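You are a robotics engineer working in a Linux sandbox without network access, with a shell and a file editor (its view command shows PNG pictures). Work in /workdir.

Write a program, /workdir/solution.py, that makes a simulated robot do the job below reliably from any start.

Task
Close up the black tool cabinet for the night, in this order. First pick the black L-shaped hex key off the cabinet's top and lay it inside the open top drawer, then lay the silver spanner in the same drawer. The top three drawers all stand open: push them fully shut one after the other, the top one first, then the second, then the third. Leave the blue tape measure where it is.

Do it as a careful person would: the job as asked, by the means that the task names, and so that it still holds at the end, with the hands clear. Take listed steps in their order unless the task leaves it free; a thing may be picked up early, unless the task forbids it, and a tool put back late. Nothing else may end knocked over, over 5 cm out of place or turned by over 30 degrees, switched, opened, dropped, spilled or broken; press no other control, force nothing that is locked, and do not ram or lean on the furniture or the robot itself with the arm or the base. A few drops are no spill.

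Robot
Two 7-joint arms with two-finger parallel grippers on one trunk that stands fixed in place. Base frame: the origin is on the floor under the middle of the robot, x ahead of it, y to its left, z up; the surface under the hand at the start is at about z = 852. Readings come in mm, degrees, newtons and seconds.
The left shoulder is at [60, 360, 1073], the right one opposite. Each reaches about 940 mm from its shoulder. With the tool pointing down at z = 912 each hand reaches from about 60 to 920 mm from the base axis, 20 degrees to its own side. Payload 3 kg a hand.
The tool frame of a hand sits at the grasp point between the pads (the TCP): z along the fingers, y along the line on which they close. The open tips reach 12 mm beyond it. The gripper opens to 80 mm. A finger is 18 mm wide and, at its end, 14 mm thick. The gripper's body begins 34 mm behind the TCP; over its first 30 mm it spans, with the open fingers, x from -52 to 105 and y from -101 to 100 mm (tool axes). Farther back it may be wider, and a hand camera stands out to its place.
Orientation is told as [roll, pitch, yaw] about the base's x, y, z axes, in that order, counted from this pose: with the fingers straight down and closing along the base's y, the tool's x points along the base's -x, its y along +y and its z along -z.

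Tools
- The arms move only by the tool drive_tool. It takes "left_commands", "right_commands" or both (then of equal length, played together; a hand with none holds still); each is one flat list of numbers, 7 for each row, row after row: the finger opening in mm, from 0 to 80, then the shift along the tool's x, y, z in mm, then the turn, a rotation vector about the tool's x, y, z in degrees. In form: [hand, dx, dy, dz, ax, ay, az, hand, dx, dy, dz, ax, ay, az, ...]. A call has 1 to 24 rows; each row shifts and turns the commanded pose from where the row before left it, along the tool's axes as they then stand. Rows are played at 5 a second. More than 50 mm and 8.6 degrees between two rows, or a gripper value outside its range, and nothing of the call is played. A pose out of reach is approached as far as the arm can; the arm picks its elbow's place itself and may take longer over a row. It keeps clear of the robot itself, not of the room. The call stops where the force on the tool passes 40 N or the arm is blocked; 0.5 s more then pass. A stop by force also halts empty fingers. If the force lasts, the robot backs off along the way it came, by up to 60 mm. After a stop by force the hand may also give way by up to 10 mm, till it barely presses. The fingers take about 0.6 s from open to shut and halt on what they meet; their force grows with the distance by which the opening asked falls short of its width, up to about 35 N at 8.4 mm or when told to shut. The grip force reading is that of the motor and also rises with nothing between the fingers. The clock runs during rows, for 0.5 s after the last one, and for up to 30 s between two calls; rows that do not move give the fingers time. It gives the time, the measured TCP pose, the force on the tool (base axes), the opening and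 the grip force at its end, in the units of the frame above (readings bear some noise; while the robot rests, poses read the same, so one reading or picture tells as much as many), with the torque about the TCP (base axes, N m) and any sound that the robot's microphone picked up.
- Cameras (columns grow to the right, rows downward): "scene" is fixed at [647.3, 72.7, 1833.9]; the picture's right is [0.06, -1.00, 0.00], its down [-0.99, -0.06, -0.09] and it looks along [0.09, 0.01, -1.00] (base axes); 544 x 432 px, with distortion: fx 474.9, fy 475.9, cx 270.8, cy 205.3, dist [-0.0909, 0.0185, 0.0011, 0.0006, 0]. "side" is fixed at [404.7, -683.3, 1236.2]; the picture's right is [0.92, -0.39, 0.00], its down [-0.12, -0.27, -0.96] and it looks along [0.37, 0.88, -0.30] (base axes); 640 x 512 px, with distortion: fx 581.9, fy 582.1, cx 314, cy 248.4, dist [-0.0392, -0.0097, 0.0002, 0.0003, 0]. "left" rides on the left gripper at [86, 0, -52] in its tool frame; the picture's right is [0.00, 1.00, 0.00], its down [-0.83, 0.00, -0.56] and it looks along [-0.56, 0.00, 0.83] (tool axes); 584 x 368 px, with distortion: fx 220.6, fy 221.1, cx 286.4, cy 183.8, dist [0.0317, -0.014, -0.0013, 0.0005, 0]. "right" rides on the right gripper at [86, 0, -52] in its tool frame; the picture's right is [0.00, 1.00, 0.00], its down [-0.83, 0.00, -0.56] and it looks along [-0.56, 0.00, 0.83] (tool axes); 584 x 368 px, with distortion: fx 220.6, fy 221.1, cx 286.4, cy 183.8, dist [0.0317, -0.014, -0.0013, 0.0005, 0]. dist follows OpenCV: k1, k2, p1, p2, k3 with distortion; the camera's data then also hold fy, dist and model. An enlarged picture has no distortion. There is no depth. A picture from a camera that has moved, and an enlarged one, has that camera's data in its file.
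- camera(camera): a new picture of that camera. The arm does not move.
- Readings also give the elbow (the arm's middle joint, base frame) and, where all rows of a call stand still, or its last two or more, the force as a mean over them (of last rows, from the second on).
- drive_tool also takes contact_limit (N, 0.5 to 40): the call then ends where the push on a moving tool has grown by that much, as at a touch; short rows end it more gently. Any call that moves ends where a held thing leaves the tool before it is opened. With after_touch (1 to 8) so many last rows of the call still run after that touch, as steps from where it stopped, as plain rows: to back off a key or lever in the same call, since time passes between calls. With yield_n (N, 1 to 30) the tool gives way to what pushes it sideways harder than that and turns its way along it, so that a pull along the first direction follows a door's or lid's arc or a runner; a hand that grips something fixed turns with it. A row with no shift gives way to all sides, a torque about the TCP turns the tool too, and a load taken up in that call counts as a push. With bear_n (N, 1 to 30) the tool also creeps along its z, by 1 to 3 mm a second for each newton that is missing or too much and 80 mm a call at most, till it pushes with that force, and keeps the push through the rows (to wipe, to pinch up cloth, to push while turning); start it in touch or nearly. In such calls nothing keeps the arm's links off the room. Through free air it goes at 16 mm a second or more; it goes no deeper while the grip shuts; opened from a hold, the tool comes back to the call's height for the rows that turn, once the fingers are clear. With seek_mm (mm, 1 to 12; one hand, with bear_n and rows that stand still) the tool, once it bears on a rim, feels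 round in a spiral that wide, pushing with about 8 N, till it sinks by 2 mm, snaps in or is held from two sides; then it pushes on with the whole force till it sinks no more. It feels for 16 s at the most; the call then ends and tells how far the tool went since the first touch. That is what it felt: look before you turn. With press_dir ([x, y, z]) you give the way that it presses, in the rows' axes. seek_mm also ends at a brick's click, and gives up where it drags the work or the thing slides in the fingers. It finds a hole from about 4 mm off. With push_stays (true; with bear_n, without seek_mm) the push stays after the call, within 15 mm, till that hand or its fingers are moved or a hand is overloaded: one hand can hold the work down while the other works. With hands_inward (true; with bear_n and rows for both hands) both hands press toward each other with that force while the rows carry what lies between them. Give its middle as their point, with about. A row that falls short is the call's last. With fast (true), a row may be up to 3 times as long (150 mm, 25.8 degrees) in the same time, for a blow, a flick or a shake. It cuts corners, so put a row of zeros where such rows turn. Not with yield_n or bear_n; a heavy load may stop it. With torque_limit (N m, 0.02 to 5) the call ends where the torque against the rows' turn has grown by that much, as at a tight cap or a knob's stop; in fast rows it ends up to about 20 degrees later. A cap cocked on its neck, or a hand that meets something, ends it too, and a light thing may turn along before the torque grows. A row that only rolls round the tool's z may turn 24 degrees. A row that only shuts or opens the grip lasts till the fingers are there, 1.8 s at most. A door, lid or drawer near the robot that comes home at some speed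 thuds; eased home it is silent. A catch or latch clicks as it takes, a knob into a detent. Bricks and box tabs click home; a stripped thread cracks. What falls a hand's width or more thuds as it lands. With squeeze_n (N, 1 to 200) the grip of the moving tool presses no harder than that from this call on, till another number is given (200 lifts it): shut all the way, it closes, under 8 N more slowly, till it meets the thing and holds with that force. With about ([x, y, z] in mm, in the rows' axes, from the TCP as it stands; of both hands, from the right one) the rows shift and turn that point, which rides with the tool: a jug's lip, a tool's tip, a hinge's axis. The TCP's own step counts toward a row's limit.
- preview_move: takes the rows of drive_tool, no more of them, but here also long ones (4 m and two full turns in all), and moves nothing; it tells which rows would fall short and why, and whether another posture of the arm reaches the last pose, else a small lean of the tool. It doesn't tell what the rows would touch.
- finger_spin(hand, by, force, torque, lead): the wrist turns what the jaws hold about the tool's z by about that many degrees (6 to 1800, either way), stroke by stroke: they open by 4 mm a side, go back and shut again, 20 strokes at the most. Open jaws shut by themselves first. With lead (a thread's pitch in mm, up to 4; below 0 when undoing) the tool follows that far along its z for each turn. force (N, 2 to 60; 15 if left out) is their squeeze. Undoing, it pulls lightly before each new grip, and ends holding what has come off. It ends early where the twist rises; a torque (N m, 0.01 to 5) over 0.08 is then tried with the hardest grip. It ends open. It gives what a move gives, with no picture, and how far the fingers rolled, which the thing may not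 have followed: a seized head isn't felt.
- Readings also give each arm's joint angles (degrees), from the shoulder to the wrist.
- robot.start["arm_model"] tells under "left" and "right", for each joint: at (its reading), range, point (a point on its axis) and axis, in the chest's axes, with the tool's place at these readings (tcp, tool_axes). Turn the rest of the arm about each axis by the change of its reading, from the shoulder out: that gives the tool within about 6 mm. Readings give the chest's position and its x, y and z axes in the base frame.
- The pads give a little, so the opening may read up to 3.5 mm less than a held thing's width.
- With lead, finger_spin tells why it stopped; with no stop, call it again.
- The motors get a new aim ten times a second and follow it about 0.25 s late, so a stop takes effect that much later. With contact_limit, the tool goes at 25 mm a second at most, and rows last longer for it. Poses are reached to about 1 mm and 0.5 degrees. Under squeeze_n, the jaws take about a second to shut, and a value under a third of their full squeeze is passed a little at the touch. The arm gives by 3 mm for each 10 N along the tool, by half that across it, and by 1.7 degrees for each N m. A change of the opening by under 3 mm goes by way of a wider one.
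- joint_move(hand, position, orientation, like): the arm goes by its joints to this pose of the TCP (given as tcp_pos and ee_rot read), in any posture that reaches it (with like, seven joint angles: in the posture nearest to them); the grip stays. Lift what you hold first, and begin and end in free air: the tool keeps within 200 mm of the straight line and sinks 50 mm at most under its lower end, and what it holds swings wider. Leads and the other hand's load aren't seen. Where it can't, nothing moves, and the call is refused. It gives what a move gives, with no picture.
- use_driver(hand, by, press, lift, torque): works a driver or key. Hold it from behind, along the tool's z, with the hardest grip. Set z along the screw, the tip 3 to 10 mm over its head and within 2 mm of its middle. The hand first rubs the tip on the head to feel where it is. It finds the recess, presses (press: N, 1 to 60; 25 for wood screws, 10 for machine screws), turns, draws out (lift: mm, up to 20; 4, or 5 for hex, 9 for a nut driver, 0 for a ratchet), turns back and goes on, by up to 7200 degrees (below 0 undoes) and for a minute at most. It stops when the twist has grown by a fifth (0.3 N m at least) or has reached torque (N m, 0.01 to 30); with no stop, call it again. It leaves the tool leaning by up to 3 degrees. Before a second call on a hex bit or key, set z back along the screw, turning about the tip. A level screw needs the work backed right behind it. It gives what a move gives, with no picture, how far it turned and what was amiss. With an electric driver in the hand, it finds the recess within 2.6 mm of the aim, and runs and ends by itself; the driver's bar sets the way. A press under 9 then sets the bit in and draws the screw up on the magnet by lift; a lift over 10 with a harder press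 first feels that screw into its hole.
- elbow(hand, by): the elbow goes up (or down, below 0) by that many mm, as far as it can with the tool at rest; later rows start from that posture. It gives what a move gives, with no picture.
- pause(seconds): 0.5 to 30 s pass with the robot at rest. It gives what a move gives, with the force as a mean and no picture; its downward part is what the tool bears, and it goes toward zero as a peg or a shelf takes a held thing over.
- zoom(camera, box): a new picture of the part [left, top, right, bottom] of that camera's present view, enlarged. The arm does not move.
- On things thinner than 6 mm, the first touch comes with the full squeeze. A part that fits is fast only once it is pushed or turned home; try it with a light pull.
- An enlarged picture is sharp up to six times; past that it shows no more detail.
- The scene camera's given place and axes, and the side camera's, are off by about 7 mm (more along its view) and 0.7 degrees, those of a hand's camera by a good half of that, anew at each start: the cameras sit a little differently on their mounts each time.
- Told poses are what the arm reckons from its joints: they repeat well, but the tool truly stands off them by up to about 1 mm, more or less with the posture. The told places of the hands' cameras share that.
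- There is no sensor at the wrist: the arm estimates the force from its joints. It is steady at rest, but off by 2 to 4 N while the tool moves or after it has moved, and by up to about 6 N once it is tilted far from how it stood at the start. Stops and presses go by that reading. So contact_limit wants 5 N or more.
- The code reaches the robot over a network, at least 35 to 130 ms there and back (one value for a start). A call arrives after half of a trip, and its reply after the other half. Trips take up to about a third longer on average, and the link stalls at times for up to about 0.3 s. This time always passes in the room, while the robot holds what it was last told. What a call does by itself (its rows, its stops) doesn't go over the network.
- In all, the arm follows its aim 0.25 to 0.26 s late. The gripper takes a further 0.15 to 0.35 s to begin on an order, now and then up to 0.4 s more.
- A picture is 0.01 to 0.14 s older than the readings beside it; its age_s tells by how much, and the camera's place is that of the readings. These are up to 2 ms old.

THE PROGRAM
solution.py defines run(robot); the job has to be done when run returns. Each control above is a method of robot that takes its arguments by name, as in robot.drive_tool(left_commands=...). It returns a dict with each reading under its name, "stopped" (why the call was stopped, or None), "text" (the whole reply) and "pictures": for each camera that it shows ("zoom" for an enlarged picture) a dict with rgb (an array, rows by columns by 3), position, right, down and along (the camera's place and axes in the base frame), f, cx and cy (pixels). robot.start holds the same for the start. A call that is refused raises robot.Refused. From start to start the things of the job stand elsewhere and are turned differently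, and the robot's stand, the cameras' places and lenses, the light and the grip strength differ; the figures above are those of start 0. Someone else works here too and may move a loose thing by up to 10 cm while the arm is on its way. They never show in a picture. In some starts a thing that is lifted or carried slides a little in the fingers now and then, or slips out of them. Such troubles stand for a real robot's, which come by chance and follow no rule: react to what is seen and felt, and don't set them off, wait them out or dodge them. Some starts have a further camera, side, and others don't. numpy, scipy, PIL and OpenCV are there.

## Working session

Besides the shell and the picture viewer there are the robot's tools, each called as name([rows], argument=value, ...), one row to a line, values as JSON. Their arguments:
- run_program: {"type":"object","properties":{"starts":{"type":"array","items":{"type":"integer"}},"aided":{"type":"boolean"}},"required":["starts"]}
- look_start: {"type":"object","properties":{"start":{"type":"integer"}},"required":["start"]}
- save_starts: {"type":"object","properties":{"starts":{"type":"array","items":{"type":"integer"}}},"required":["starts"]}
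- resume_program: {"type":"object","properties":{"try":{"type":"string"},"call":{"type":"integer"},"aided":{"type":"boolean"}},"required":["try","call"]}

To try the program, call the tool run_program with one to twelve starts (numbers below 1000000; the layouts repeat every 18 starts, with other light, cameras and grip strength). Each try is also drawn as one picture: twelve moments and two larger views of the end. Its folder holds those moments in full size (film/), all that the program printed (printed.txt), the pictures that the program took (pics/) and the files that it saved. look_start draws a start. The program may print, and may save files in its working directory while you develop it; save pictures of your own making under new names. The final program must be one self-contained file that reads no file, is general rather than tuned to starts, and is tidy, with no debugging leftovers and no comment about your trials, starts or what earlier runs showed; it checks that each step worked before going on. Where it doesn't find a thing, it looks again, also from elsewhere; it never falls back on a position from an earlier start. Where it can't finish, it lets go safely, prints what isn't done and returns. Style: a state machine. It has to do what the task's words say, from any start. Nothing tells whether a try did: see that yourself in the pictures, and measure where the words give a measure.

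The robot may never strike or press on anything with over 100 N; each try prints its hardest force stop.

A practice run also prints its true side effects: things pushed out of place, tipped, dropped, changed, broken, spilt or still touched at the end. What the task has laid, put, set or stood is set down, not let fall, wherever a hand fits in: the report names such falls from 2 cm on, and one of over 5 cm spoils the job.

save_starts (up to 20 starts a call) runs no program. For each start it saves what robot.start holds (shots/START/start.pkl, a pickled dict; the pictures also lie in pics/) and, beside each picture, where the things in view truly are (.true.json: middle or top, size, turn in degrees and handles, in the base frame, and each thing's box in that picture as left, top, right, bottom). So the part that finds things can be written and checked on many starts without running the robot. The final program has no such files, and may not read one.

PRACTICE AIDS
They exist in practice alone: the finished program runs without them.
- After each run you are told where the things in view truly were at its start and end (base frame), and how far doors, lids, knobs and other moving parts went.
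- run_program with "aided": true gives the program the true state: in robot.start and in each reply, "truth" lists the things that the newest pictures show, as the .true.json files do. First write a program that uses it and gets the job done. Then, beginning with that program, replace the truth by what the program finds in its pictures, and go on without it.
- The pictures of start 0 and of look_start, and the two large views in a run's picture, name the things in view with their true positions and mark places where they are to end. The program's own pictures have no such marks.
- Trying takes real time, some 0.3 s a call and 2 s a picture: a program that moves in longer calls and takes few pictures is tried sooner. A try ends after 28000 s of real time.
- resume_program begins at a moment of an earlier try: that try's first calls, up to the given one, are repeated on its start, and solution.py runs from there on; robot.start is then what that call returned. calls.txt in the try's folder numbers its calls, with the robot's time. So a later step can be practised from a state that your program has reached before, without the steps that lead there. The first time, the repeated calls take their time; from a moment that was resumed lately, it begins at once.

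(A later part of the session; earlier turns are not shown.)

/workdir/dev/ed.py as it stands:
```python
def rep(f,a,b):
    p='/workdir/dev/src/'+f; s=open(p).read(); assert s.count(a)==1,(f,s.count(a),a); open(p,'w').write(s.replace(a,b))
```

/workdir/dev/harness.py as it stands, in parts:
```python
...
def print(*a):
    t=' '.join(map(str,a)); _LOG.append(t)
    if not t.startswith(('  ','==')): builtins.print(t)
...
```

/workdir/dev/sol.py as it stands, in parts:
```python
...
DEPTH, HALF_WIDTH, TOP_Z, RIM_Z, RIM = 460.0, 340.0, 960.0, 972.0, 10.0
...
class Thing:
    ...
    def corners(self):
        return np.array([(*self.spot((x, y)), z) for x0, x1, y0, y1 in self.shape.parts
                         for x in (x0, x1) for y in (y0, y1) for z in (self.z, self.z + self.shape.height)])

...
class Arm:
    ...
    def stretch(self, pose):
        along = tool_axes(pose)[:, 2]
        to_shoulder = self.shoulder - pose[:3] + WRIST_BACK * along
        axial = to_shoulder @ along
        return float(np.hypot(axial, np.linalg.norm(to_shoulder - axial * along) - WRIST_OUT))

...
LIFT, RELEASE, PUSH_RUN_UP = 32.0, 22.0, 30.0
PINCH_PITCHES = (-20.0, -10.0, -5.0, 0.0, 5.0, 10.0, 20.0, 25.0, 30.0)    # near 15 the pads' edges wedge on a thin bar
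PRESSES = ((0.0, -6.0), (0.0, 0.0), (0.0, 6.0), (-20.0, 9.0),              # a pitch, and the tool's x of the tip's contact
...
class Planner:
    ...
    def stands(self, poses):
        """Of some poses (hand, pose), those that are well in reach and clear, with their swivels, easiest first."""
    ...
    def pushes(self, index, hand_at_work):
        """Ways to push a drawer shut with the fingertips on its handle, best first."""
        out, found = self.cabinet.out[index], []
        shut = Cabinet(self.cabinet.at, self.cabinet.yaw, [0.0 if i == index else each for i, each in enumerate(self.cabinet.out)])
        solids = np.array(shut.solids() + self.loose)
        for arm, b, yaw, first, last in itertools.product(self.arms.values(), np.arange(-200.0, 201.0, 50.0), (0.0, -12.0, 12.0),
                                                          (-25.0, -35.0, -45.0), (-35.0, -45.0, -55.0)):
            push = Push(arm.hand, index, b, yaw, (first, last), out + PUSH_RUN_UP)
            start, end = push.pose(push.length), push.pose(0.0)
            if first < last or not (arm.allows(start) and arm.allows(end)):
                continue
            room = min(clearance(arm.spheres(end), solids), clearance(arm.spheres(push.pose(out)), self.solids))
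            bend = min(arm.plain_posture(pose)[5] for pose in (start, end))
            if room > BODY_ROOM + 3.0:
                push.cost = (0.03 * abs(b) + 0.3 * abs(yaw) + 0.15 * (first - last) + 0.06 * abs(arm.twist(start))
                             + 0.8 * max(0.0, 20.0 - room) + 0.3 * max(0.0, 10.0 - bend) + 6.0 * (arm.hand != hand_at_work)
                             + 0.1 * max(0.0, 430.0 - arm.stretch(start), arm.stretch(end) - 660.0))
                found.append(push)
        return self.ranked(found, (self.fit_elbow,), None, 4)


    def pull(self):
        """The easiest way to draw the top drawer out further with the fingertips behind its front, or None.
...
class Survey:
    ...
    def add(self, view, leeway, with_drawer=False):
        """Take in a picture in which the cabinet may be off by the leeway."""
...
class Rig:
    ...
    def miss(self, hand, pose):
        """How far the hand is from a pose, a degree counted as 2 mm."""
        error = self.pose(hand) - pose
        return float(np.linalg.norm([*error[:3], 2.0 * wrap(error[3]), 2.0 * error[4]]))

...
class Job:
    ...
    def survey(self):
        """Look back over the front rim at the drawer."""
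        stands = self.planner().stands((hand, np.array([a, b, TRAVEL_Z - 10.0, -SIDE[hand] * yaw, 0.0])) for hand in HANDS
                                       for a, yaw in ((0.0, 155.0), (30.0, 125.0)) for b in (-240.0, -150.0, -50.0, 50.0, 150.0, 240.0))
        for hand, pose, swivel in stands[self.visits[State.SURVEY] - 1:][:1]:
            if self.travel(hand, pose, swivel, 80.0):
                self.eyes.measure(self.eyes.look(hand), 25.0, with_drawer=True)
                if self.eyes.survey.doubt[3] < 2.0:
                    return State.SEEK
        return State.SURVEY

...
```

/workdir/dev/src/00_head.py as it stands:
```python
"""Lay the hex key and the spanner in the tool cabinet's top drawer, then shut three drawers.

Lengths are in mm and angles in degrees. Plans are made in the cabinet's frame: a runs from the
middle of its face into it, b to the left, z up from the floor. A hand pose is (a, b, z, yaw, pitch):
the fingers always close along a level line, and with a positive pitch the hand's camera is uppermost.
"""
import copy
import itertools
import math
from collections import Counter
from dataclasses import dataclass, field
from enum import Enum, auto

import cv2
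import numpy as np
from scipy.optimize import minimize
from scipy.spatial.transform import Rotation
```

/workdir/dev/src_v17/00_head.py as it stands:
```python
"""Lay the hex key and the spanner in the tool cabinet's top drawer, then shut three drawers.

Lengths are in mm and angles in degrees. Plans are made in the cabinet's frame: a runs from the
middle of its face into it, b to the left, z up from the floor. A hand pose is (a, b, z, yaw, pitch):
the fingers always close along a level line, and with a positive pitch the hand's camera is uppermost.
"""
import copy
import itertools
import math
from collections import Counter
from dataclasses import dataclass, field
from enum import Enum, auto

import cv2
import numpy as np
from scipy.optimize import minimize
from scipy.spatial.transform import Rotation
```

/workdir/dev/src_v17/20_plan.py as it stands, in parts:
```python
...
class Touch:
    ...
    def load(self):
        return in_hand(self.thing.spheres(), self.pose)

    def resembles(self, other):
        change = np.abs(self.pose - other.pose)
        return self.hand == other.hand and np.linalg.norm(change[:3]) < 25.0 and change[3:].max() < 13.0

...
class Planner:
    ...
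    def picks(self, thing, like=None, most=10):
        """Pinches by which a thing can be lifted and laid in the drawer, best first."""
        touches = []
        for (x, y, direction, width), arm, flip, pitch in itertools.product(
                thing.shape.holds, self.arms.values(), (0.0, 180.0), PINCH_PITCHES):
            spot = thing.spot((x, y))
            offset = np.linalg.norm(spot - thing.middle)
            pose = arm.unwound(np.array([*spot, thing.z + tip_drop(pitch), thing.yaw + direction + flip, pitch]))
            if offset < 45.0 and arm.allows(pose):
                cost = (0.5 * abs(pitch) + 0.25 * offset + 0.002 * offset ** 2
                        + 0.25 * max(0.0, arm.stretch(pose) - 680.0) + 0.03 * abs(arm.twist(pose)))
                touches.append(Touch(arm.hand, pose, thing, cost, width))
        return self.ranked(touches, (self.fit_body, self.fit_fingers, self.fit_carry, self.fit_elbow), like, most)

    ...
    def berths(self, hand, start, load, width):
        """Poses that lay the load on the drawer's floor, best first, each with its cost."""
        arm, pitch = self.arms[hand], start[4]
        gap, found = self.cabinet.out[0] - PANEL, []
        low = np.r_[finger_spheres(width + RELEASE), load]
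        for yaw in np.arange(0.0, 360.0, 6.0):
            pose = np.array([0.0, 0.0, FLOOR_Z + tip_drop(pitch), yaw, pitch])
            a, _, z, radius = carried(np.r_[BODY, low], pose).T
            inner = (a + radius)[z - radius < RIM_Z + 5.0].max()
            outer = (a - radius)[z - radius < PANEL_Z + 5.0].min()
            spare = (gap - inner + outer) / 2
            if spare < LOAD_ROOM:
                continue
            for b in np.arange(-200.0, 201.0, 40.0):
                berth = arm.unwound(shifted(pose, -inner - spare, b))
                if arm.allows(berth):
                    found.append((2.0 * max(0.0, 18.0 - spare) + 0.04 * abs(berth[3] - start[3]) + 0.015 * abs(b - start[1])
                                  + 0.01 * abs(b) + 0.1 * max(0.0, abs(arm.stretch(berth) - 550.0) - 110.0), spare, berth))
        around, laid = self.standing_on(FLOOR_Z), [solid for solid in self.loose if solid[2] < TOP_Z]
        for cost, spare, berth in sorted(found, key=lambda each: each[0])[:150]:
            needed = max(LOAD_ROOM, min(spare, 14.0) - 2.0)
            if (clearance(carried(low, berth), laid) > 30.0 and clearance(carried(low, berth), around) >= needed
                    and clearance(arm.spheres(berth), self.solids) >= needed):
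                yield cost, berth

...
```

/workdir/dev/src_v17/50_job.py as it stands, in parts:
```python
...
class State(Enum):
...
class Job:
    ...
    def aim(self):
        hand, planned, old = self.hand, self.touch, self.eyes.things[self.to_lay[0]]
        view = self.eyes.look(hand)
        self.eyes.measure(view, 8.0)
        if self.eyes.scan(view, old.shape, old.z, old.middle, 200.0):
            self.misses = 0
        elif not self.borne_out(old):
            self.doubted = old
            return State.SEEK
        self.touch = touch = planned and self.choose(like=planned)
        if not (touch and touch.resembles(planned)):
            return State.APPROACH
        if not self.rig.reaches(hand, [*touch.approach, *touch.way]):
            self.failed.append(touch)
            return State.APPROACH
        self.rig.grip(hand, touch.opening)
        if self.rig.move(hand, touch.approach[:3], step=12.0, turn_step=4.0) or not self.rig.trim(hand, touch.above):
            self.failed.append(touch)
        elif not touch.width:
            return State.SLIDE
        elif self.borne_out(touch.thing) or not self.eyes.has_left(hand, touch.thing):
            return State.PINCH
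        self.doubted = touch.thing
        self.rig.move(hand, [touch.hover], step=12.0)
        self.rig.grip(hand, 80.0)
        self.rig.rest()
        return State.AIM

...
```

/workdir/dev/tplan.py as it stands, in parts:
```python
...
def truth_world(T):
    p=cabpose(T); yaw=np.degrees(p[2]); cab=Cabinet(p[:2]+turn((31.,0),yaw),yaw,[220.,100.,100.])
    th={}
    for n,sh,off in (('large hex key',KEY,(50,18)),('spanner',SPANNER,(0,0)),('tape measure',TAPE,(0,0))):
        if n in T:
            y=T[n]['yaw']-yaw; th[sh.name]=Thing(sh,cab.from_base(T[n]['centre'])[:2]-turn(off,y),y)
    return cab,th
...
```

```bash
cd /workdir/dev; cat ed.py; python3 - <<'E'
from ed import rep
rep('00_head.py','from dataclasses import dataclass, field','from dataclasses import dataclass, field, replace')
rep('20_plan.py','''        touches = []
        for (x, y, direction, width), arm, flip, pitch in itertools.product(
                thing.shape.holds''','''        touches = []
        if thing.z == TOP_Z and thing.corners()[:, 0].min() < 2.0:
            thing = replace(thing, z=RIM_Z)
        for (x, y, direction, width), arm, flip, pitch in itertools.product(
                thing.shape.holds''')
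rep('20_plan.py','"""Pinches by which a thing can be lifted and laid in the drawer, best first."""',
 '"""Pinches that take a thing into the drawer, best first. One that lies across the front rim is taken at that height."""')
rep('20_plan.py','''                    found.append((2.0 * max(0.0, 18.0 - spare) + 0.04 * abs(berth[3] - start[3]) + 0.015 * abs(b - start[1])
                                  + 0.01 * abs(b) + 0.1 * max(0.0, abs(arm.stretch(berth) - 550.0) - 110.0), spare, berth))''',
'''                    cost = (2.0 * max(0.0, 18.0 - spare) + 0.04 * abs(berth[3] - start[3]) + 0.015 * abs(b - start[1])
                            + 0.01 * abs(b) + 0.1 * max(0.0, abs(arm.stretch(berth) - 550.0) - 110.0)
                            + 0.2 * max(0.0, 80.0 - math.dist(berth[:3], start[:3])))
                    found.append((cost, spare, berth))''')
rep('50_job.py','''        if not (touch and touch.resembles(planned)):
            return State.APPROACH
''','''        if not (touch and touch.resembles(planned)):
            self.failed += [planned] if planned else []
            return State.APPROACH
''')
E
./mkdev.sh "rim noshut" 1 "-110,0"; python3 - <<'E'
from tplan import *
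for s in range(18):
    d,T=load(s); cab,th=truth_world(T); print(s,[round(th[n].corners()[:,0].min()) for n in ('hex key','spanner')],end='; ')
E
```

```text
def rep(f,a,b):
    p='/workdir/dev/src/'+f; s=open(p).read(); assert s.count(a)==1,(f,s.count(a),a); open(p,'w').write(s.replace(a,b))
0 [48, 92]; 1 [75, 40]; 2 [17, 149]; 3 [112, 32]; 4 [84, 118]; 5 [184, 13]; 6 [44, 95]; 7 [141, 52]; 8 [44, 73]; 9 [212, 156]; 10 [68, 114]; 11 [106, 116]; 12 [67, 116]; 13 [215, 22]; 14 [110, 122]; 15 [9, 54]; 16 [112, 142]; 17 [98, 141]; 
```

run_program(starts=[0,4], aided=true)

```text
start 0: the program ran to its end; ended at 260 s after 174 calls; force stops 0; side effects: none; picture: runs/019_start0/film.png
truly, at the start (base frame, mm): large hex key middle [691.0, 276.0, 965.0], turned -129.0 degrees; top tool cabinet drawer inside top [764.0, 57.0, 852.0], turned -45.0 degrees; spanner middle [897.0, 154.0, 964.0], turned 87.0 degrees; top tool cabinet drawer middle [701.0, -6.0, 872.0], slid to 220.0 (shut 0.0, open 375.0); second tool cabinet drawer middle [786.0, 79.0, 779.0], slid to 100.0 (shut 0.0, open 375.0); third tool cabinet drawer middle [786.0, 79.0, 685.0], slid to 100.0 (shut 0.0, open 375.0); tape measure middle [803.0, 371.0, 993.0], turned -135.0 degrees
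truly, at the end (base frame, mm): large hex key middle [662.0, 41.0, 857.0], turned -123.0 degrees; top tool cabinet drawer inside top [764.0, 57.0, 852.0], turned -45.0 degrees; spanner middle [696.0, -9.0, 856.0], turned 45.0 degrees; top tool cabinet drawer middle [701.0, -6.0, 872.0], slid to 220.0 (shut 0.0, open 375.0); second tool cabinet drawer middle [786.0, 79.0, 779.0], slid to 100.0 (shut 0.0, open 375.0); third tool cabinet drawer middle [786.0, 79.0, 685.0], slid to 100.0 (shut 0.0, open 375.0); lid middle [286.0, 753.0, 1186.0], turned -45.0 degrees; hand cleaner tub middle [286.0, 753.0, 1142.0], turned -45.0 degrees
truly, parts that move: top tool cabinet drawer slides from 0 (shut) to 375 (open) mm: 220 at the start, 220 to 220 on the way, 220 at the end; second tool cabinet drawer slides from 0 (shut) to 375 (open) mm: 100 at the start, 100 to 100 on the way, 100 at the end; third tool cabinet drawer slides from 0 (shut) to 375 (open) mm: 100 at the start, 100 to 100 on the way, 100 at the end; fourth tool cabinet drawer slides from 0 (shut) to 375 (open) mm: 0 at the start, 0 to 0 on the way, 0 at the end
Not done: the top drawer isn't shut; the second drawer isn't shut; the third drawer isn't shut.
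LOCA SURV SEEK APPR AIM PINC CARR RECO APPR AIM PINC CARR LAY CONF APPR AIM SLID AIM APPR AIM PINC CARR RECO APPR AIM PINC CARR LAY CONF STOP

start 4: the program ran to its end; ended at 363 s after 255 calls; force stops 0; side effects: none; picture: runs/019_start4/film.png
truly, at the start (base frame, mm): large hex key middle [770.0, 107.0, 965.0], turned 108.0 degrees; top tool cabinet drawer inside top [681.0, 0.0, 852.0], turned -90.0 degrees; spanner middle [876.0, -46.0, 964.0], turned -33.0 degrees; top tool cabinet drawer middle [591.0, 0.0, 872.0], slid to 220.0 (shut 0.0, open 375.0); tape measure middle [901.0, 50.0, 993.0], turned 180.0 degrees
truly, at the end (base frame, mm): large hex key middle [581.0, -130.0, 857.0], turned -96.0 degrees; top tool cabinet drawer inside top [681.0, 0.0, 852.0], turned -90.0 degrees; spanner middle [582.0, 83.0, 856.0], turned -24.0 degrees; top tool cabinet drawer middle [591.0, 0.0, 872.0], slid to 220.0 (shut 0.0, open 375.0); second tool cabinet drawer middle [711.0, 0.0, 779.0], slid to 100.0 (shut 0.0, open 375.0); third tool cabinet drawer middle [711.0, 0.0, 685.0], slid to 100.0 (shut 0.0, open 375.0)
truly, parts that move: top tool cabinet drawer slides from 0 (shut) to 375 (open) mm: 220 at the start, 220 to 220.1 on the way, 220 at the end; second tool cabinet drawer slides from 0 (shut) to 375 (open) mm: 100 at the start, 100 to 100 on the way, 100 at the end; third tool cabinet drawer slides from 0 (shut) to 375 (open) mm: 100 at the start, 100 to 100 on the way, 100 at the end
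Not done: the top drawer isn't shut; the second drawer isn't shut; the third drawer isn't shut.
LOCA SURV SURV SEEK APPR AIM PINC CARR RECO APPR AIM PINC CARR RECO APPR AIM PINC CARR RECO APPR AIM PINC CARR RECO APPR AIM PINC CARR LAY CONF APPR AIM SLID AIM APPR AIM PINC CARR RECO APPR AIM PINC CARR LAY CONF STOP
```

```bash
cd /workdir/dev; sed -n 1,175p ../runs/019_start4/log.txt | grep -v "FIND tape\|FIND span" | cut -c1-160
```

```text
== LOCATE t0 call0
  SEARCH 3.6
  #1 t2 l J p[-119.8 313.2 1196.8 7.2 -0.2] F[-0 -2 -1] g80.0 q[4 -8 2 109 0 79 13] dq[-2 -0 2 0 0 -0 -0]  
  #2 t4 l J p[-193.9 387.6 1199.2 14.9 -0.2] F[-0 1 1] g80.0 q[-3 -21 -0 122 0 79 12] dq[0 -0 -0 0 0 -0 -0]  
  #3 t5 l J p[-268.0 461.8 1200.9 22.4 -0.1] F[2 0 -1] g80.0 q[-14 -32 -0 131 -0 81 8] dq[1 -0 -0 0 -0 -0 0]  
  #4 t6 l J p[-341.7 535.6 1203.1 30.0 0.1] F[1 -0 -0] g80.0 q[-29 -40 -1 136 -0 84 0] dq[1 -0 -1 0 -0 0 0]  
  #6 t9 r J p[-251.5 -307.4 1207.6 -10.0 -0.1] F[1 -0 2] g80.0 q[7 -31 0 129 0 82 17] dq[-0 -0 0 0 0 -0 -0]  
  #7 t10 r J p[-296.7 -415.1 1205.0 -20.2 -0.1] F[1 0 1] g80.0 q[-10 -39 -0 135 -0 84 10] dq[0 -0 -0 0 -0 -0 0]  
  #8 t11 r J p[-342.5 -524.2 1202.8 -30.0 0.1] F[0 -0 0] g80.0 q[-29 -40 -1 136 -0 84 0] dq[1 -0 -1 -0 -0 0 0]  
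  #10 pic0 camera scene
  SEARCH 4.1
  OPENING 0 235.0
  CAB [-1.1 -8.4 0.2 4.6] doubt [7.3 9.4 0.6 3.6] [48] [0.0 0.9 10.4 -0.3 -0.2 0.1]
== SURVEY t12 call10
  #11 t15 l J p[-251.3 479.1 1182.0 -1.3 0.1] F[-0 2 -2] g80.0 q[-18 -32 1 134 1 79 -18] dq[-1 -0 1 0 1 0 -1]  
  #12 t16 l J p[-181.4 419.3 1161.5 -32.2 0.0] F[1 1 -2] g80.0 q[-6 -22 -0 128 0 74 -38] dq[1 -0 -0 0 0 0 0]  
  #13 t18 l J p[-110.1 359.1 1141.1 -63.2 -0.0] F[-0 1 -1] g80.0 q[0 -10 1 119 0 70 -62] dq[-1 -0 1 0 0 -0 -0]  
  #14 t19 l J p[-40.1 299.9 1120.3 -94.1 -0.1] F[-0 -0 -2] g80.0 q[4 4 3 106 -0 70 -87] dq[-3 -0 3 0 -0 -0 0]  
  #15 t21 l J p[30.3 239.5 1099.8 -124.9 -0.0] F[0 1 -1] g80.0 q[10 19 2 88 -1 72 -113] dq[-1 0 2 -0 -1 0 1]  
  #17 pic1 camera left
  CAB [-0.3 -6.9 -0.0 2.4] doubt [1.4 5.3 0.3 2.0] [21, 20] [-0.4 -1.0 -4.6 -0.0 -0.0 -0.1]
== SURVEY t22 call17
  #18 t23 l J p[30.0 239.7 1099.8 -124.8 0.0] F[-0 0 -1] g80.0 q[10 19 2 88 -1 73 -113] dq[-1 0 2 -0 -1 0 1]  
  #20 pic2 camera left
  CAB [-0.4 -6.0 -0.1 1.2] doubt [1.1 4.9 0.3 1.5] [22, 21] [-0.5 -1.0 -4.7 0.0 0.0 -0.1]
== SEEK t24 call20
  #21 t25 l J p[-41.3 298.2 1120.6 -93.7 0.1] F[-1 0 -2] g80.0 q[9 4 -2 106 0 70 -87] dq[2 -0 -2 0 -0 -0 0]  
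  #22 t27 l J p[-112.0 358.0 1141.6 -62.8 -0.1] F[2 -0 0] g80.0 q[6 -9 -4 119 -1 71 -62] dq[5 0 -4 -0 -1 0 0]  
  #23 t28 l J p[-184.0 416.8 1161.9 -31.5 -0.0] F[0 1 -3] g80.0 q[-5 -22 -2 128 -1 74 -38] dq[2 -0 -1 0 -1 -0 1]  
  #24 t29 l J p[-254.4 476.4 1182.2 -0.7 0.0] F[0 1 -2] g80.0 q[-16 -32 -1 134 -0 79 -17] dq[1 -0 -1 0 -0 -0 1]  
  #25 t31 l J p[-325.4 535.3 1203.2 30.2 -0.0] F[1 0 -1] g80.0 q[-29 -40 -1 136 -1 84 1] dq[1 -0 -1 -0 -1 -0 1]  
  #27 pic3 zoom scene
  FIND hex key s2.7 [121 63] 109 z960 err[-6.8 5.0] 0.4
== APPROACH t32 call27
  PLAN pick left [107 105 973 -71 -5] sw0.0 open35.0 cost11 -> [-68 80 865 -18 -5] n3 0.6s
  #28 t35 l J p[-253.1 464.9 1181.1 13.1 -0.6] F[-0 1 -1] g80.0 q[-15 -33 -0 135 -0 78 -2] dq[0 0 -0 -0 -0 0 0]  
  #29 t37 l J p[-182.5 394.7 1159.2 -3.8 -1.7] F[2 0 -0] g80.0 q[-4 -23 -0 130 0 72 -8] dq[0 -0 -0 0 0 0 -0]  
  #30 t38 l J p[-110.4 323.8 1137.7 -20.8 -2.3] F[1 1 -2] g80.0 q[2 -10 3 121 1 67 -17] dq[-3 -0 3 0 0 0 -0]  
  #31 t39 l J p[-38.6 253.4 1115.8 -37.6 -3.2] F[0 0 0] g80.0 q[5 4 6 107 1 66 -28] dq[-5 0 6 0 -0 0 0]  
  #32 t41 l J p[32.9 182.3 1093.9 -54.5 -4.0] F[0 2 -1] g80.0 q[13 20 3 88 2 68 -40] dq[-2 -0 2 0 -1 0 1]  
  #33 t42 l J p[104.9 112.2 1071.7 -71.5 -4.8] F[-1 2 -0] g80.0 q[17 43 2 55 2 79 -53] dq[-1 -0 2 0 -1 0 1]  
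== AIM t44 call34
  #35 pic4 camera left
  CAB [0.3 -2.1 0.1 2.0] doubt [0.8 2.6 0.2 1.4] [20, 17] [-0.1 -0.9 -4.8 0.1 -0.1 -0.0]
  FIND hex key s4.5 [122 73] 108 z960 err[6.5 -0.3] 0.4
  PLAN pick left [108 115 972 -72 0] sw0.0 open35.0 cost10 -> [-71 120 864 -12 0] n3 0.4s
  #37 t47 l 3 p[105.1 107.4 1071.4 -71.6 -4.8] F[-1 -0 -0] g34.8 q[17 44 2 54 2 79 -53]   
  #38 t50 l 10 p[107.8 114.4 995.4 -71.6 -0.2] F[2 0 -2] g34.8 q[18 47 1 59 -1 74 -52]   
  #40 pic5 camera left
  HAS_LEFT False hex key s4.5 [122 73] 108 z960 err[6.5 -0.3] 0.4
== PINCH t51 call40
  #41 t52 l 4 p[108.2 115.1 976.1 -71.6 -0.2] F[0 1 -1] g34.8 q[18 48 1 61 -1 72 -52]   
  #42 t55 l 15 p[108.1 114.8 972.4 -71.6 -0.2] F[1 0 -0] g34.8 q[18 48 1 61 -1 71 -52]  stopped in row 11 (left hand): CONTACT 
  TOUCH 0.4 F[0.7 0.6 -1.0]
  #44 t58 l 3 p[108.0 114.8 972.4 -71.6 -0.2] F[1 0 -2] g8.2 q[18 48 1 61 -1 71 -52]   
== CARRY t59 call45
  #46 t60 l 4 p[108.4 114.9 1004.0 -71.6 0.5] F[0 0 -1] g0.0 q[18 47 1 57 -1 76 -52]   
== RECOVER t60 call46
  #47 t62 l 3 p[108.4 114.7 1003.7 -71.6 0.5] F[1 0 -1] g31.0 q[18 47 1 57 -1 76 -52]   
  #48 t65 l 9 p[107.1 115.6 1101.4 -71.6 0.4] F[2 0 -2] g31.0 q[18 57 2 25 -2 98 -52]   
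  #49 t67 l 3 p[106.9 115.7 1101.7 -71.6 0.5] F[2 1 -2] g80.0 q[18 57 2 25 -2 98 -52]   
  #51 pic6 camera left
  FIND hex key s3.8 [122 73] 105 z960 err[6.0 0.4] 0.7
== APPROACH t68 call51
  PLAN pick left [111 115 973 -75 -5] sw0.0 open35.0 cost11 -> [-69 120 865 -18 -5] n3 0.6s
  #52 t71 l J p[109.2 121.6 1071.6 -75.4 -5.0] F[-0 0 -1] g80.0 q[16 44 2 55 3 79 -58] dq[-1 -0 1 0 -1 -0 0]  
== AIM t72 call53
  #54 pic7 camera left
  CAB [0.4 -1.4 0.1 1.6] doubt [0.7 2.4 0.2 1.3] [19, 16] [-0.2 -0.9 -4.8 0.1 -0.1 -0.1]
  FIND hex key s4.4 [122 72] 105 z960 err[6.0 0.2] 0.7
  PLAN pick left [111 115 973 -75 -5] sw0.0 open35.0 cost12 -> [-69 120 865 -18 -5] n3 0.4s
  #56 t75 l 3 p[108.9 120.9 1071.6 -75.5 -5.0] F[0 0 -2] g35.0 q[16 44 2 55 3 79 -58]   
  #57 t78 l 9 p[110.6 114.3 995.5 -75.5 -4.9] F[-1 0 -2] g35.0 q[16 45 2 63 2 69 -58]   
  #59 pic8 camera left
  HAS_LEFT False hex key s4.4 [122 72] 105 z960 err[6.0 0.2] 0.7
== PINCH t79 call59
  #60 t80 l 4 p[110.6 114.9 977.0 -75.5 -5.0] F[1 1 -1] g35.0 q[16 46 3 65 2 67 -58]   
  #61 t83 l 15 p[110.9 115.1 973.2 -75.4 -5.0] F[-0 1 -0] g35.0 q[16 46 3 64 3 67 -58]  stopped in row 11 (left hand): CONTACT 
  TOUCH 0.5 F[0.0 0.8 -0.7]
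  #63 t86 l 3 p[111.0 115.2 973.3 -75.4 -5.0] F[0 0 -1] g8.0 q[16 46 3 64 3 67 -58]   
== CARRY t87 call64
  #65 t88 l 4 p[111.0 114.2 1004.2 -75.4 -5.0] F[2 1 -2] g8.0 q[16 45 3 61 2 71 -58]   
  #66 t90 l J p[21.0 117.4 1004.4 -47.0 -5.1] F[0 0 -2] g0.0 q[20 25 1 96 2 55 -28] dq[-0 -0 0 0 -0 -0 -0]  
  #67 t91 l J p[8.2 115.5 1006.9 -42.7 -5.0] F[0 -1 0] g0.0 q[21 23 0 98 2 54 -23] dq[-3 12 1 -18 3 6 -29] stopped (left hand): the held thing left the tool 
  DROP at [-63.8 112.1] yaw 162
  #69 t94 l 3 p[8.7 116.7 1005.1 -42.7 -4.8] F[1 -0 -1] g23.0 q[21 23 0 98 2 54 -23]   
  #71 t96 l 3 p[8.7 116.7 1005.1 -42.7 -4.8] F[0 -0 -2] g0.0 q[21 23 0 98 2 54 -23]   
== RECOVER t97 call72
  #73 t99 l 3 p[8.7 116.7 1005.1 -42.7 -4.8] F[0 -1 -1] g31.0 q[21 23 0 98 2 54 -23]   
  #74 t102 l 9 p[4.4 121.1 1103.4 -42.7 -4.8] F[2 0 -1] g31.0 q[20 18 1 91 2 67 -22]   
  #75 t104 l 3 p[4.3 121.1 1103.6 -42.7 -4.8] F[1 1 -1] g80.0 q[20 18 1 91 2 67 -22]   
  #77 pic9 camera left
  FIND hex key s2.9 [55 89] 131 z960 err[4.9 0.3] -1.2
== APPROACH t105 call77
  PLAN pick left [33 115 984 -49 0] sw0.0 open35.0 cost7 -> [-71 120 864 -12 0] n3 0.4s
  #78 t107 l J p[33.8 115.1 1082.9 -49.1 -0.1] F[0 -0 -1] g80.0 q[20 27 1 79 -0 74 -28] dq[-1 0 1 -0 -0 -0 0]  
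== AIM t108 call79
  #80 pic10 camera left
  CAB [0.3 -1.7 0.0 1.9] doubt [0.7 2.0 0.2 1.3] [25, 5] [-0.0 -0.9 -4.9 0.1 -0.1 -0.0]
  FIND hex key s3.7 [56 91] 133 z960 err[5.8 0.6] 0.8
  PLAN pick left [32 116 984 -47 0] sw0.0 open35.0 cost6 -> [-71 120 864 -12 0] n3 0.4s
  #82 t112 l 3 p[33.6 115.4 1083.1 -49.3 -0.2] F[1 0 -1] g34.8 q[20 27 1 79 -0 74 -28]   
  #83 t114 l 9 p[32.0 115.6 1007.4 -47.3 0.0] F[-1 0 0] g34.8 q[20 29 1 87 -1 64 -26]   
  #85 pic11 camera left
  HAS_LEFT False hex key s3.7 [56 91] 133 z972 err[5.8 0.6] 0.8
== PINCH t115 call85
  #86 t117 l 4 p[32.5 116.8 987.5 -47.0 0.2] F[1 -0 -2] g34.8 q[20 31 1 88 -1 62 -26]   
  #87 t120 l 14 p[32.8 116.9 982.0 -47.0 0.2] F[1 1 -1] g34.8 q[20 31 1 88 -1 62 -26]  stopped in row 14 (left hand): CONTACT 
  TOUCH -1.9 F[1.6 0.6 -0.6]
  #89 t123 l 3 p[32.8 116.9 982.5 -47.1 0.2] F[1 0 -1] g8.0 q[20 31 1 88 -1 62 -26]   
== CARRY t124 call90
  #91 t125 l 5 p[31.8 115.7 1015.8 -47.0 -0.3] F[1 1 -1] g8.0 q[20 29 1 86 -1 65 -26]   
  #92 t127 l J p[-20.2 118.3 1016.1 -29.7 -0.1] F[2 -0 -2] g0.0 q[23 20 -1 100 0 60 -8] dq[1 -0 -1 0 0 0 -0] stopped (left hand): the held thing left the tool [
== RECOVER t127 call92
  #93 t129 l 3 p[-20.1 118.3 1016.1 -29.7 -0.1] F[1 -0 -1] g31.0 q[23 20 -1 100 0 60 -8]   
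  #94 t131 l 9 p[-20.9 118.4 1114.9 -29.7 -0.1] F[2 0 -0] g31.0 q[22 16 -0 91 0 73 -8]   
  #95 t133 l 3 p[-20.9 118.4 1114.5 -29.7 -0.1] F[1 -0 1] g80.0 q[22 16 -0 91 0 73 -8]   
  #97 pic12 camera left
  FIND hex key s3.6 [-127 45] 246 z852 err[-3.8 0.9] -0.1
== APPROACH t134 call97
  PLAN pick right [-103 34 865 156 10] sw0.0 open35.0 cost34 -> [-117 -40 865 168 10] n3 0.5s
  #98 t136 l J p[-81.8 201.2 1131.8 -17.9 0.0] F[1 -0 -1] g80.0 q[20 0 -3 109 -0 70 -1] dq[3 0 -3 0 -0 -0 -0]  
  #99 t138 l J p[-142.1 282.6 1149.8 -5.9 -0.1] F[1 2 0] g80.0 q[9 -14 0 122 -0 72 4] dq[-0 0 1 0 -0 -0 0]  
  #100 t139 l J p[-202.8 365.8 1167.6 6.1 -0.2] F[1 -1 -1] g80.0 q[-1 -26 0 131 0 75 6] dq[0 -0 0 0 0 -0 0]  
  #101 t141 l J p[-264.1 449.7 1185.3 18.2 -0.2] F[1 2 -1] g80.0 q[-13 -35 -0 136 -0 80 4] dq[0 -0 -0 0 -0 -0 0]  
  #102 t142 l J p[-324.8 531.4 1203.2 30.1 -0.1] F[2 0 -0] g80.0 q[-29 -40 -1 136 -0 84 0] dq[1 -0 -1 0 -0 -0 1]  
  #104 t145 r J p[-290.2 -433.5 1162.8 1.1 1.9] F[0 0 2] g80.0 q[-12 -39 -0 141 -1 80 -13] dq[0 -0 -0 0 -0 0 0]  
  #105 t146 r J p[-254.4 -338.7 1122.8 32.0 3.4] F[0 0 2] g80.0 q[4 -33 0 142 -2 74 -28] dq[0 0 -0 0 -0 -0 0]  
  #106 t147 r J p[-220.7 -244.1 1083.0 63.2 5.2] F[-1 0 2] g80.0 q[17 -21 1 139 -4 67 -44] dq[-0 0 -0 -0 0 0 -0]  
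  #107 t149 r J p[-185.1 -149.4 1043.0 93.8 6.8] F[-0 -0 2] g80.0 q[23 -8 4 131 -6 60 -63] dq[-4 0 4 -0 1 0 -0]  
  #108 t151 r J p[-149.7 -56.1 1002.8 124.8 8.2] F[-1 1 1] g80.0 q[36 6 -1 122 -10 53 -84] dq[-1 -0 1 0 0 -0 -0]  
  #109 t152 r J p[-114.8 38.8 963.7 155.9 10.0] F[0 1 1] g80.0 q[41 21 -1 108 -12 47 -108] dq[-2 -0 2 0 -1 0 1]  
== AIM t153 call110
  #111 pic13 camera right
  CAB [0.3 -1.7 0.0 1.9] doubt [0.7 2.0 0.2 1.3] [5, 24] [-1.6 -0.3 5.4 0.0 -0.1 -0.1]
  FIND hex key s4.5 [-126 40] 245 z852 err[0.4 3.2] -0.6
  PLAN pick right [-103 29 865 155 10] sw0.0 open35.0 cost35 -> [-117 -80 865 168 10] n3 0.1s
  #113 t156 r 3 p[-115.4 40.0 963.7 155.9 10.0] F[-0 -1 1] g35.0 q[41 21 -1 108 -12 47 -108]   
  #114 t159 r 9 p[-102.1 28.7 888.4 155.4 10.0] F[-1 1 1] g35.0 q[40 28 -2 109 -13 39 -107]   
  #116 pic14 camera right
  HAS_LEFT False hex key s4.5 [-126 40] 245 z852 err[0.4 3.2] -0.6
== PINCH t160 call116
  #117 t161 r 4 p[-102.3 29.0 869.3 155.4 10.0] F[-1 -0 0] g35.0 q[40 30 -2 109 -14 37 -106]   
  #118 t164 r 15 p[-102.7 28.6 866.4 155.4 10.0] F[-0 -0 2] g35.0 q[40 30 -2 109 -14 37 -106]  stopped in row 10 (right hand): CONTACT 
  TOUCH 1.0 F[-0.2 0.0 1.6]
  #120 t166 r 3 p[-102.7 28.7 866.6 155.4 10.0] F[0 0 2] g8.0 q[39 30 -1 110 -14 36 -106]   
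== CARRY t168 call121
  #122 t169 r 4 p[-103.2 29.2 897.4 155.3 10.0] F[0 0 1] g0.0 q[39 27 -1 109 -13 40 -107]   
== RECOVER t169 call122
  #123 t170 r 3 p[-103.2 29.1 897.3 155.3 10.0] F[-0 0 1] g31.0 q[39 27 -1 109 -13 40 -107]   
  #124 t173 r 9 p[-103.5 29.7 997.3 155.3 10.0] F[-1 0 1] g31.0 q[38 18 1 106 -12 51 -110]   
  #125 t175 r 3 p[-103.5 29.6 997.3 155.3 10.0] F[-0 1 1] g80.0 q[38 18 1 106 -12 51 -110]   
  #127 pic15 camera right
  FIND hex key s4.6 [-123 39] 246 z852 err[-0.3 3.1] -0.2
== APPROACH t176 call127
  PLAN pick right [-100 28 865 -24 10] sw0.0 open43.0 cost33 -> [-85 -80 865 -6 10] n3 0.5s
  #128 t178 r J p[-101.4 28.2 991.0 125.2 10.1] F[-1 -0 2] g80.0 q[41 22 -2 101 -11 58 -80] dq[-1 -0 1 0 -0 -0 1]  
  #129 t180 r J p[-98.1 27.5 985.5 95.5 10.0] F[-0 1 2] g80.0 q[40 25 -2 96 -8 65 -53] dq[-0 0 0 -0 0 0 -0]  
  #130 t181 r J p[-95.2 26.3 979.9 65.5 10.0] F[-0 1 1] g80.0 q[38 28 -1 92 -5 69 -26] dq[0 -0 -0 0 -0 -0 0]  
  #131 t183 r J p[-93.1 25.1 974.8 35.5 10.2] F[0 1 1] g80.0 q[35 29 1 90 -0 71 1] dq[-1 0 1 -0 -1 0 1]  
  #132 t184 r J p[-90.2 23.4 968.6 5.5 9.8] F[1 1 1] g80.0 q[34 29 1 92 4 68 27] dq[0 -0 -0 0 -0 -0 0]  
  #133 t186 r J p[-88.2 23.2 963.5 -24.2 9.8] F[1 1 2] g80.0 q[32 27 2 96 8 63 54] dq[1 -0 -1 -0 0 0 0]  
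== AIM t187 call134
```

```bash
cd /workdir/dev; cat tgrip.py | head -40; cat > tslip.py <<'E'
import glob,os,re
from collections import Counter
tot=Counter()
for d in sorted(glob.glob('/workdir/runs/*')):
    if not os.path.exists(d+'/log.txt'): continue
    L=open(d+'/log.txt').read().split('\n'); out=[]; thing='K'; plan=None; i=0
    while i<len(L):
        l=L[i]
        if 'PLAN pick' in l: plan=l
        if l.startswith('== CARRY'):
            j=i+1
            while not L[j].startswith('=='): j+=1
            seg=L[i+1:j]; m=re.search(r'pick (\w+) \[(.*?)\]',plan); p=m.group(2).split()
            g=[float(re.search(r' g([\d.]+) ',x).group(1)) for x in seg if re.search(r' g([\d.]+) ',x)]
            k=next((n for n,x in enumerate(seg) if 'DROP' in x),len(seg)); g0=[float(re.search(r' g([\d.]+) ',x).group(1)) for x in seg[:k] if re.search(r' g([\d.]+) ',x)]
            pre=[x for x in L[i-3:i] if ' g' in x][-1]; gp=re.search(r' g([\d.]+) ',pre).group(1)
            th='K' if float(gp)<9.5 else 'S'
            real=any(x<3 for x in g0); where=next((n for n,x in enumerate(g0) if x<3),None)
            res='ok' if L[j].startswith('== LAY') else f'SLIP@{where}' if real else 'inj' if k<len(seg) else L[j].split()[1]
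            out.append(f'{th}{m.group(1)[0]}p{p[4]}g{gp}:{res}'); tot[th,res[:4]]+=1
        i+=1
    if any('SLIP' in o or 'RECO' in o for o in out): print(os.path.basename(d),*out)
print(tot)
E
python3 tslip.py
```

```text
import glob,re
rows=[]
for f in sorted(glob.glob('/workdir/runs/0*/log.txt')):
    L=open(f).read().split('\n'); plan=None
    for i,l in enumerate(L):
        if 'PLAN pick' in l: plan=l
        if l.startswith('== CARRY') and plan:
            m=re.search(r'pick (\w+) \[(.*?)\]',plan)
            if not m: continue
            p=list(map(float,m.group(2).split()))
            prev=[x for x in L[i-4:i] if ' g' in x and ' p[' in x]
            if not prev: continue
            g=float(re.search(r' g([\d.]+)',prev[-1]).group(1)); z=float(re.search(r'p\[(.*?)\]',prev[-1]).group(1).split()[2])
            j=i+1
            while j<len(L) and not L[j].startswith('=='): j+=1
            seg=L[i+1:j]; nxt=L[j].split()[1] if j<len(L) else ''
            gs=[float(re.search(r' g([\d.]+)',x).group(1)) for x in seg if ' p[' in x]
            if any('DROP' in x for x in seg): continue
            rows.append((f.split('/')[3],'key' if g<10.5 else 'span',p[4],p[2],z,g,gs,nxt))
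for r in sorted(rows,key=lambda r:(r[1],r[2])):
    if r[1]=='key' or r[7]!='LAY': print(*r)
009_start17 Krp0g7.8:ok Krp0g7.8:ok Srp0g13.2:SLIP@1 Srp0g13.7:ok
011_start8 Klp0g8.2:SLIP@1 Klp0g8.2:ok Slp-5g12.6:GIVE_UP
012_start19 Klp-10g7.8:ok Srp-10g12.5:SLIP@0 Srp-10g12.5:ok
012_start25 Krp-15g7.7:SLIP@0 Krp-15g7.8:SLIP@0 Krp-15g7.7:SLIP@0 Krp-15g7.7:SLIP@0 Krp-15g7.7:SLIP@0 Krp-15g7.8:SLIP@0 Krp-15g7.8:SLIP@0 Krp-15g7.8:SLIP@0 Krp-15g7.8:SLIP@0 Krp-15g7.7:SLIP@0 Krp-15g7.8:SLIP@0 Krp-20g7.7:ok Srp0g12.5:ok
012_start28 Klp-10g8.0:SLIP@0 Klp-10g8.0:ok Srp-5g12.6:ok
015_start33 Krp-10g8.2:ok Srp0g12.5:RECOVER Srp0g12.5:ok
015_start41 Krp0g7.9:SLIP@0 Krp0g7.9:ok Srp20g13.5:ok
015_start48 Klp-5g7.9:ok Srp0g12.8:SLIP@0 Srp0g12.6:ok
016_start57 Klp-10g7.8:ok Srp20g13.2:SLIP@0 Srp25g13.2:SLIP@1
017_start13 Klp0g8.1:SLIP@0 Klp0g8.1:inj Klp0g8.1:ok Srp-5g12.6:inj Slp0g12.9:ok
017_start6 Klp0g7.9:inj Klp5g7.9:SLIP@1 Klp-5g7.9:SLIP@0 Krp-20g7.9:ok Slp0g12.6:inj Slp0g12.6:ok
018_start17 Krp0g8.1:inj Krp0g8.1:ok Srp30g12.0:SLIP@1 Srp-5g11.8:ok
018_start8 Klp0g8.2:inj Klp10g8.2:ok Slp-5g12.9:SLIP@0 Slp-5g12.9:inj Slp-5g13.3:ok
019_start4 Klp0g8.2:SLIP@0 Klp-5g8.0:SLIP@1 Klp0g8.0:SLIP@1 Krp10g8.0:SLIP@0 Krp10g8.0:ok Srp5g12.5:inj Slp5g13.2:ok
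Counter({('K', 'ok'): 78, ('S', 'ok'): 64, ('K', 'inj'): 25, ('S', 'inj'): 24, ('K', 'SLIP'): 21, ('S', 'SLIP'): 7, ('S', 'GIVE'): 5, ('K', 'PUT_'): 4, ('S', 'RECO'): 1})
```

```bash
cd /workdir/runs; grep -l "the force on the tool\|passed" */log.txt | tr '\n' ' '; echo; for d in 017_start57 017_start13 018_start16; do echo "-- $d"; grep -B4 -A3 "): the force" $d/log.txt | cut -c1-260; done; grep -h "): the force" */log.txt | cut -c1-220
```

```text
008_start7/log.txt 009_start17/log.txt 017_start13/log.txt 017_start57/log.txt 018_start16/log.txt 
-- 017_start57
  #249 t399 r J p[-297.1 49.4 1109.6 -0.1 -0.1] F[0 -2 1] g0.0 q[39 5 5 106 -1 69 45] dq[-5 -0 5 0 -1 -0 1]  
  #250 t401 r J p[-296.7 49.3 1013.0 0.3 -17.4] F[0 0 -0] g0.0 q[41 6 5 124 -20 40 60] dq[-9 0 9 -0 -1 0 0]  
  #251 t403 r J p[-296.7 49.8 916.6 -0.1 -35.2] F[0 1 -1] g0.0 q[75 17 -31 130 -57 20 100] dq[-2 -0 2 -0 -1 1 1]  
  #254 t414 r 17 p[-67.3 50.5 916.1 0.2 -34.9] F[-4 -1 -0] g0.0 q[45 40 -14 94 -31 20 63]   
  #255 t418 r 24 p[-47.1 50.1 916.1 0.2 -35.0] F[-1 -0 0] g14.1 q[42 43 -13 90 -30 22 60]  stopped in row 17 (right hand): the force on the tool passed its limit at 40 N  ['heard: click']
  #257 t422 r 6 p[-117.4 50.3 916.9 0.2 -35.0] F[1 -0 0] g0.0 q[51 34 -19 104 -36 18 70]   
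== SHUT t423 call258
  #259 pic25 camera scene
-- 017_start13
  PUSH left (-45.0, -55.0) cost24 sw30.0 [-47.5 -200.0 724.5 0.0 -55.0]
  #303 t488 l J p[-176.3 -199.1 817.6 -0.2 -54.9] F[3 3 -1] g0.0 q[111 71 -60 115 2 3 84] dq[0 0 -0 0 1 -0 -1]  
  #304 t489 l J p[-176.4 -200.6 727.9 0.1 -45.1] F[4 2 -0] g0.0 q[99 71 -48 107 2 3 81] dq[0 0 -0 0 0 0 0]  
  #307 t495 l 9 p[-68.2 -200.2 724.2 -0.0 -54.4] F[0 3 -2] g0.0 q[90 85 -55 90 3 3 83]   
  #308 t499 l 24 p[-48.9 -199.8 725.0 -0.0 -54.9] F[3 2 -1] g0.0 q[88 87 -55 86 3 4 83]  stopped in row 17 (left hand): the force on the tool passed its limit at 40 N  ['heard: click']
  #310 t502 l 6 p[-118.7 -199.6 725.3 -0.1 -54.9] F[3 3 -2] g0.0 q[99 84 -56 99 6 2 85]   
== INSPECT t503 call311
  #312 t505 l J p[-119.7 -197.1 821.7 -0.1 -41.1] F[2 4 -2] g0.0 q[82 51 -40 104 -28 11 88] dq[0 0 -0 0 2 -0 -1]  
-- 018_start16
== PINCH t288 call175
  #176 t290 r 5 p[62.3 -109.0 978.4 103.3 -20.4] F[-0 1 -1] g38.9 q[12 49 4 60 18 72 -95]   
  #177 t294 r 15 p[62.9 -108.6 973.9 103.3 -19.9] F[1 1 -0] g38.9 q[12 50 4 59 18 72 -94]  stopped in row 14 (right hand): CONTACT 
  TOUCH -0.5 F[0.7 0.6 -0.7]
  #179 t296 r 3 p[61.0 -108.6 973.8 103.2 -19.7] F[-0 1 1] g31.3 q[12 49 4 60 18 71 -94]  stopped in row 1 (right hand): the force on the tool passed its limit at 40 N  
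  #181 t298 r 3 p[62.0 -109.1 974.4 103.3 -19.7] F[2 1 -0] g38.9 q[12 49 4 60 18 71 -94]   
  #182 t301 r 9 p[66.9 -133.7 1069.2 103.2 -19.7] F[0 3 -0] g38.9 q[10 48 4 47 16 85 -92]   
  #183 t303 r 3 p[66.9 -133.7 1068.9 103.2 -19.7] F[0 3 0] g79.9 q[10 48 4 47 16 85 -92]   
  #114 t180 l 22 p[-48.4 -0.3 821.2 0.4 -45.3] F[-2 3 -1] g0.0 q[60 65 -11 73 3 -2 12]  stopped in row 16 (left hand): the force on the tool passed its limit at 40 N  ['heard: click']
  #177 t288 l 22 p[-49.2 0.1 820.6 0.1 -44.9] F[1 -3 -2] g0.0 q[59 65 -10 73 1 -2 12]  stopped in row 16 (left hand): the force on the tool passed its limit at 40 N  ['heard: click']
  #308 t499 l 24 p[-48.9 -199.8 725.0 -0.0 -54.9] F[3 2 -1] g0.0 q[88 87 -55 86 3 4 83]  stopped in row 17 (left hand): the force on the tool passed its limit at 40 N  ['heard: click']
  #255 t418 r 24 p[-47.1 50.1 916.1 0.2 -35.0] F[-1 -0 0] g14.1 q[42 43 -13 90 -30 22 60]  stopped in row 17 (right hand): the force on the tool passed its limit at 40 N  ['heard: click']
  #179 t296 r 3 p[61.0 -108.6 973.8 103.2 -19.7] F[-0 1 1] g31.3 q[12 49 4 60 18 71 -94]  stopped in row 1 (right hand): the force on the tool passed its limit at 40 N  
```

```bash
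cd /workdir/dev; python3 - <<'E'
from ed import rep
rep('50_job.py','''        for hand, pose, swivel in stands[self.visits[State.SURVEY] - 1:][:1]:''',
'''        elsewhere = [stand for stand in stands if self.rig.miss(*stand[:2]) > 40.0]
        for hand, pose, swivel in elsewhere[self.visits[State.SURVEY] - 1:][:1]:''')
rep('20_plan.py','    # near 15 the pads\' edges wedge on a thin bar','')
rep('20_plan.py','None, 4)\n\n\n    def pull','None, 4)\n\n    def pull')
E
./build.sh; cat > lint.py <<'E'
import ast,re,sys
from collections import Counter
src=open('sol.py').read(); t=ast.parse(src)
words=Counter(re.findall(r'[A-Za-z_]\w*',src))
for n in ast.walk(t):
    if isinstance(n,(ast.FunctionDef,ast.ClassDef)) and words[n.name]<2 and n.name.upper() not in words: print('unused def',n.name)
    if isinstance(n,ast.FunctionDef):
        st={x.id for x in ast.walk(n) if isinstance(x,ast.Name) and isinstance(x.ctx,ast.Store)}|{a.arg for a in n.args.args}
        ld={x.id for x in ast.walk(n) if isinstance(x,ast.Name) and isinstance(x.ctx,ast.Load)}
        u=st-ld-{'_','self'}
        if u: print('unused local',n.name,u)
for n in t.body:
    if isinstance(n,ast.Assign):
        for x in ast.walk(n.targets[0]):
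            if isinstance(x,ast.Name) and words[x.id]<2: print('unused const',x.id)
    if isinstance(n,(ast.Import,ast.ImportFrom)):
        for a in n.names:
            if words[a.asname or a.name]<2: print('unused import',a.name)
stores={x.attr for x in ast.walk(t) if isinstance(x,ast.Attribute) and isinstance(x.ctx,ast.Store)}
loads={x.attr for x in ast.walk(t) if isinstance(x,ast.Attribute) and isinstance(x.ctx,ast.Load)}
print('attrs never read',stores-loads)
L=src.split('\n'); print(len(L),'lines; over 120:',sum(len(l)>120 for l in L),'max',max(map(len,L)))
E
python3 lint.py; awk 'length>120 {print FILENAME":"FNR": "length}' src/*.py | wc -l; python3 - <<'E'
from tplan import *
zs=set()
for s in range(58):
    try: d,T=load(s)
    except Exception as e: continue
    zs.add(tuple((n,T[n].get('centre',T[n].get('top'))[2]) for n in ('top tool cabinet drawer',) if n in T)+(d['chest position'][2],))
print(zs)
E
```

```text
unused def force
attrs never read set()
1740 lines; over 120: 59 max 140
59
{(('top tool cabinet drawer', 872.0), 1073.1), (('top tool cabinet drawer', 872.0), 1072.9), (('top tool cabinet drawer', 872.0), 1073.2), (('top tool cabinet drawer', 872.0), 1072.8), (('top tool cabinet drawer', 872.0), 1073.0)}
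```

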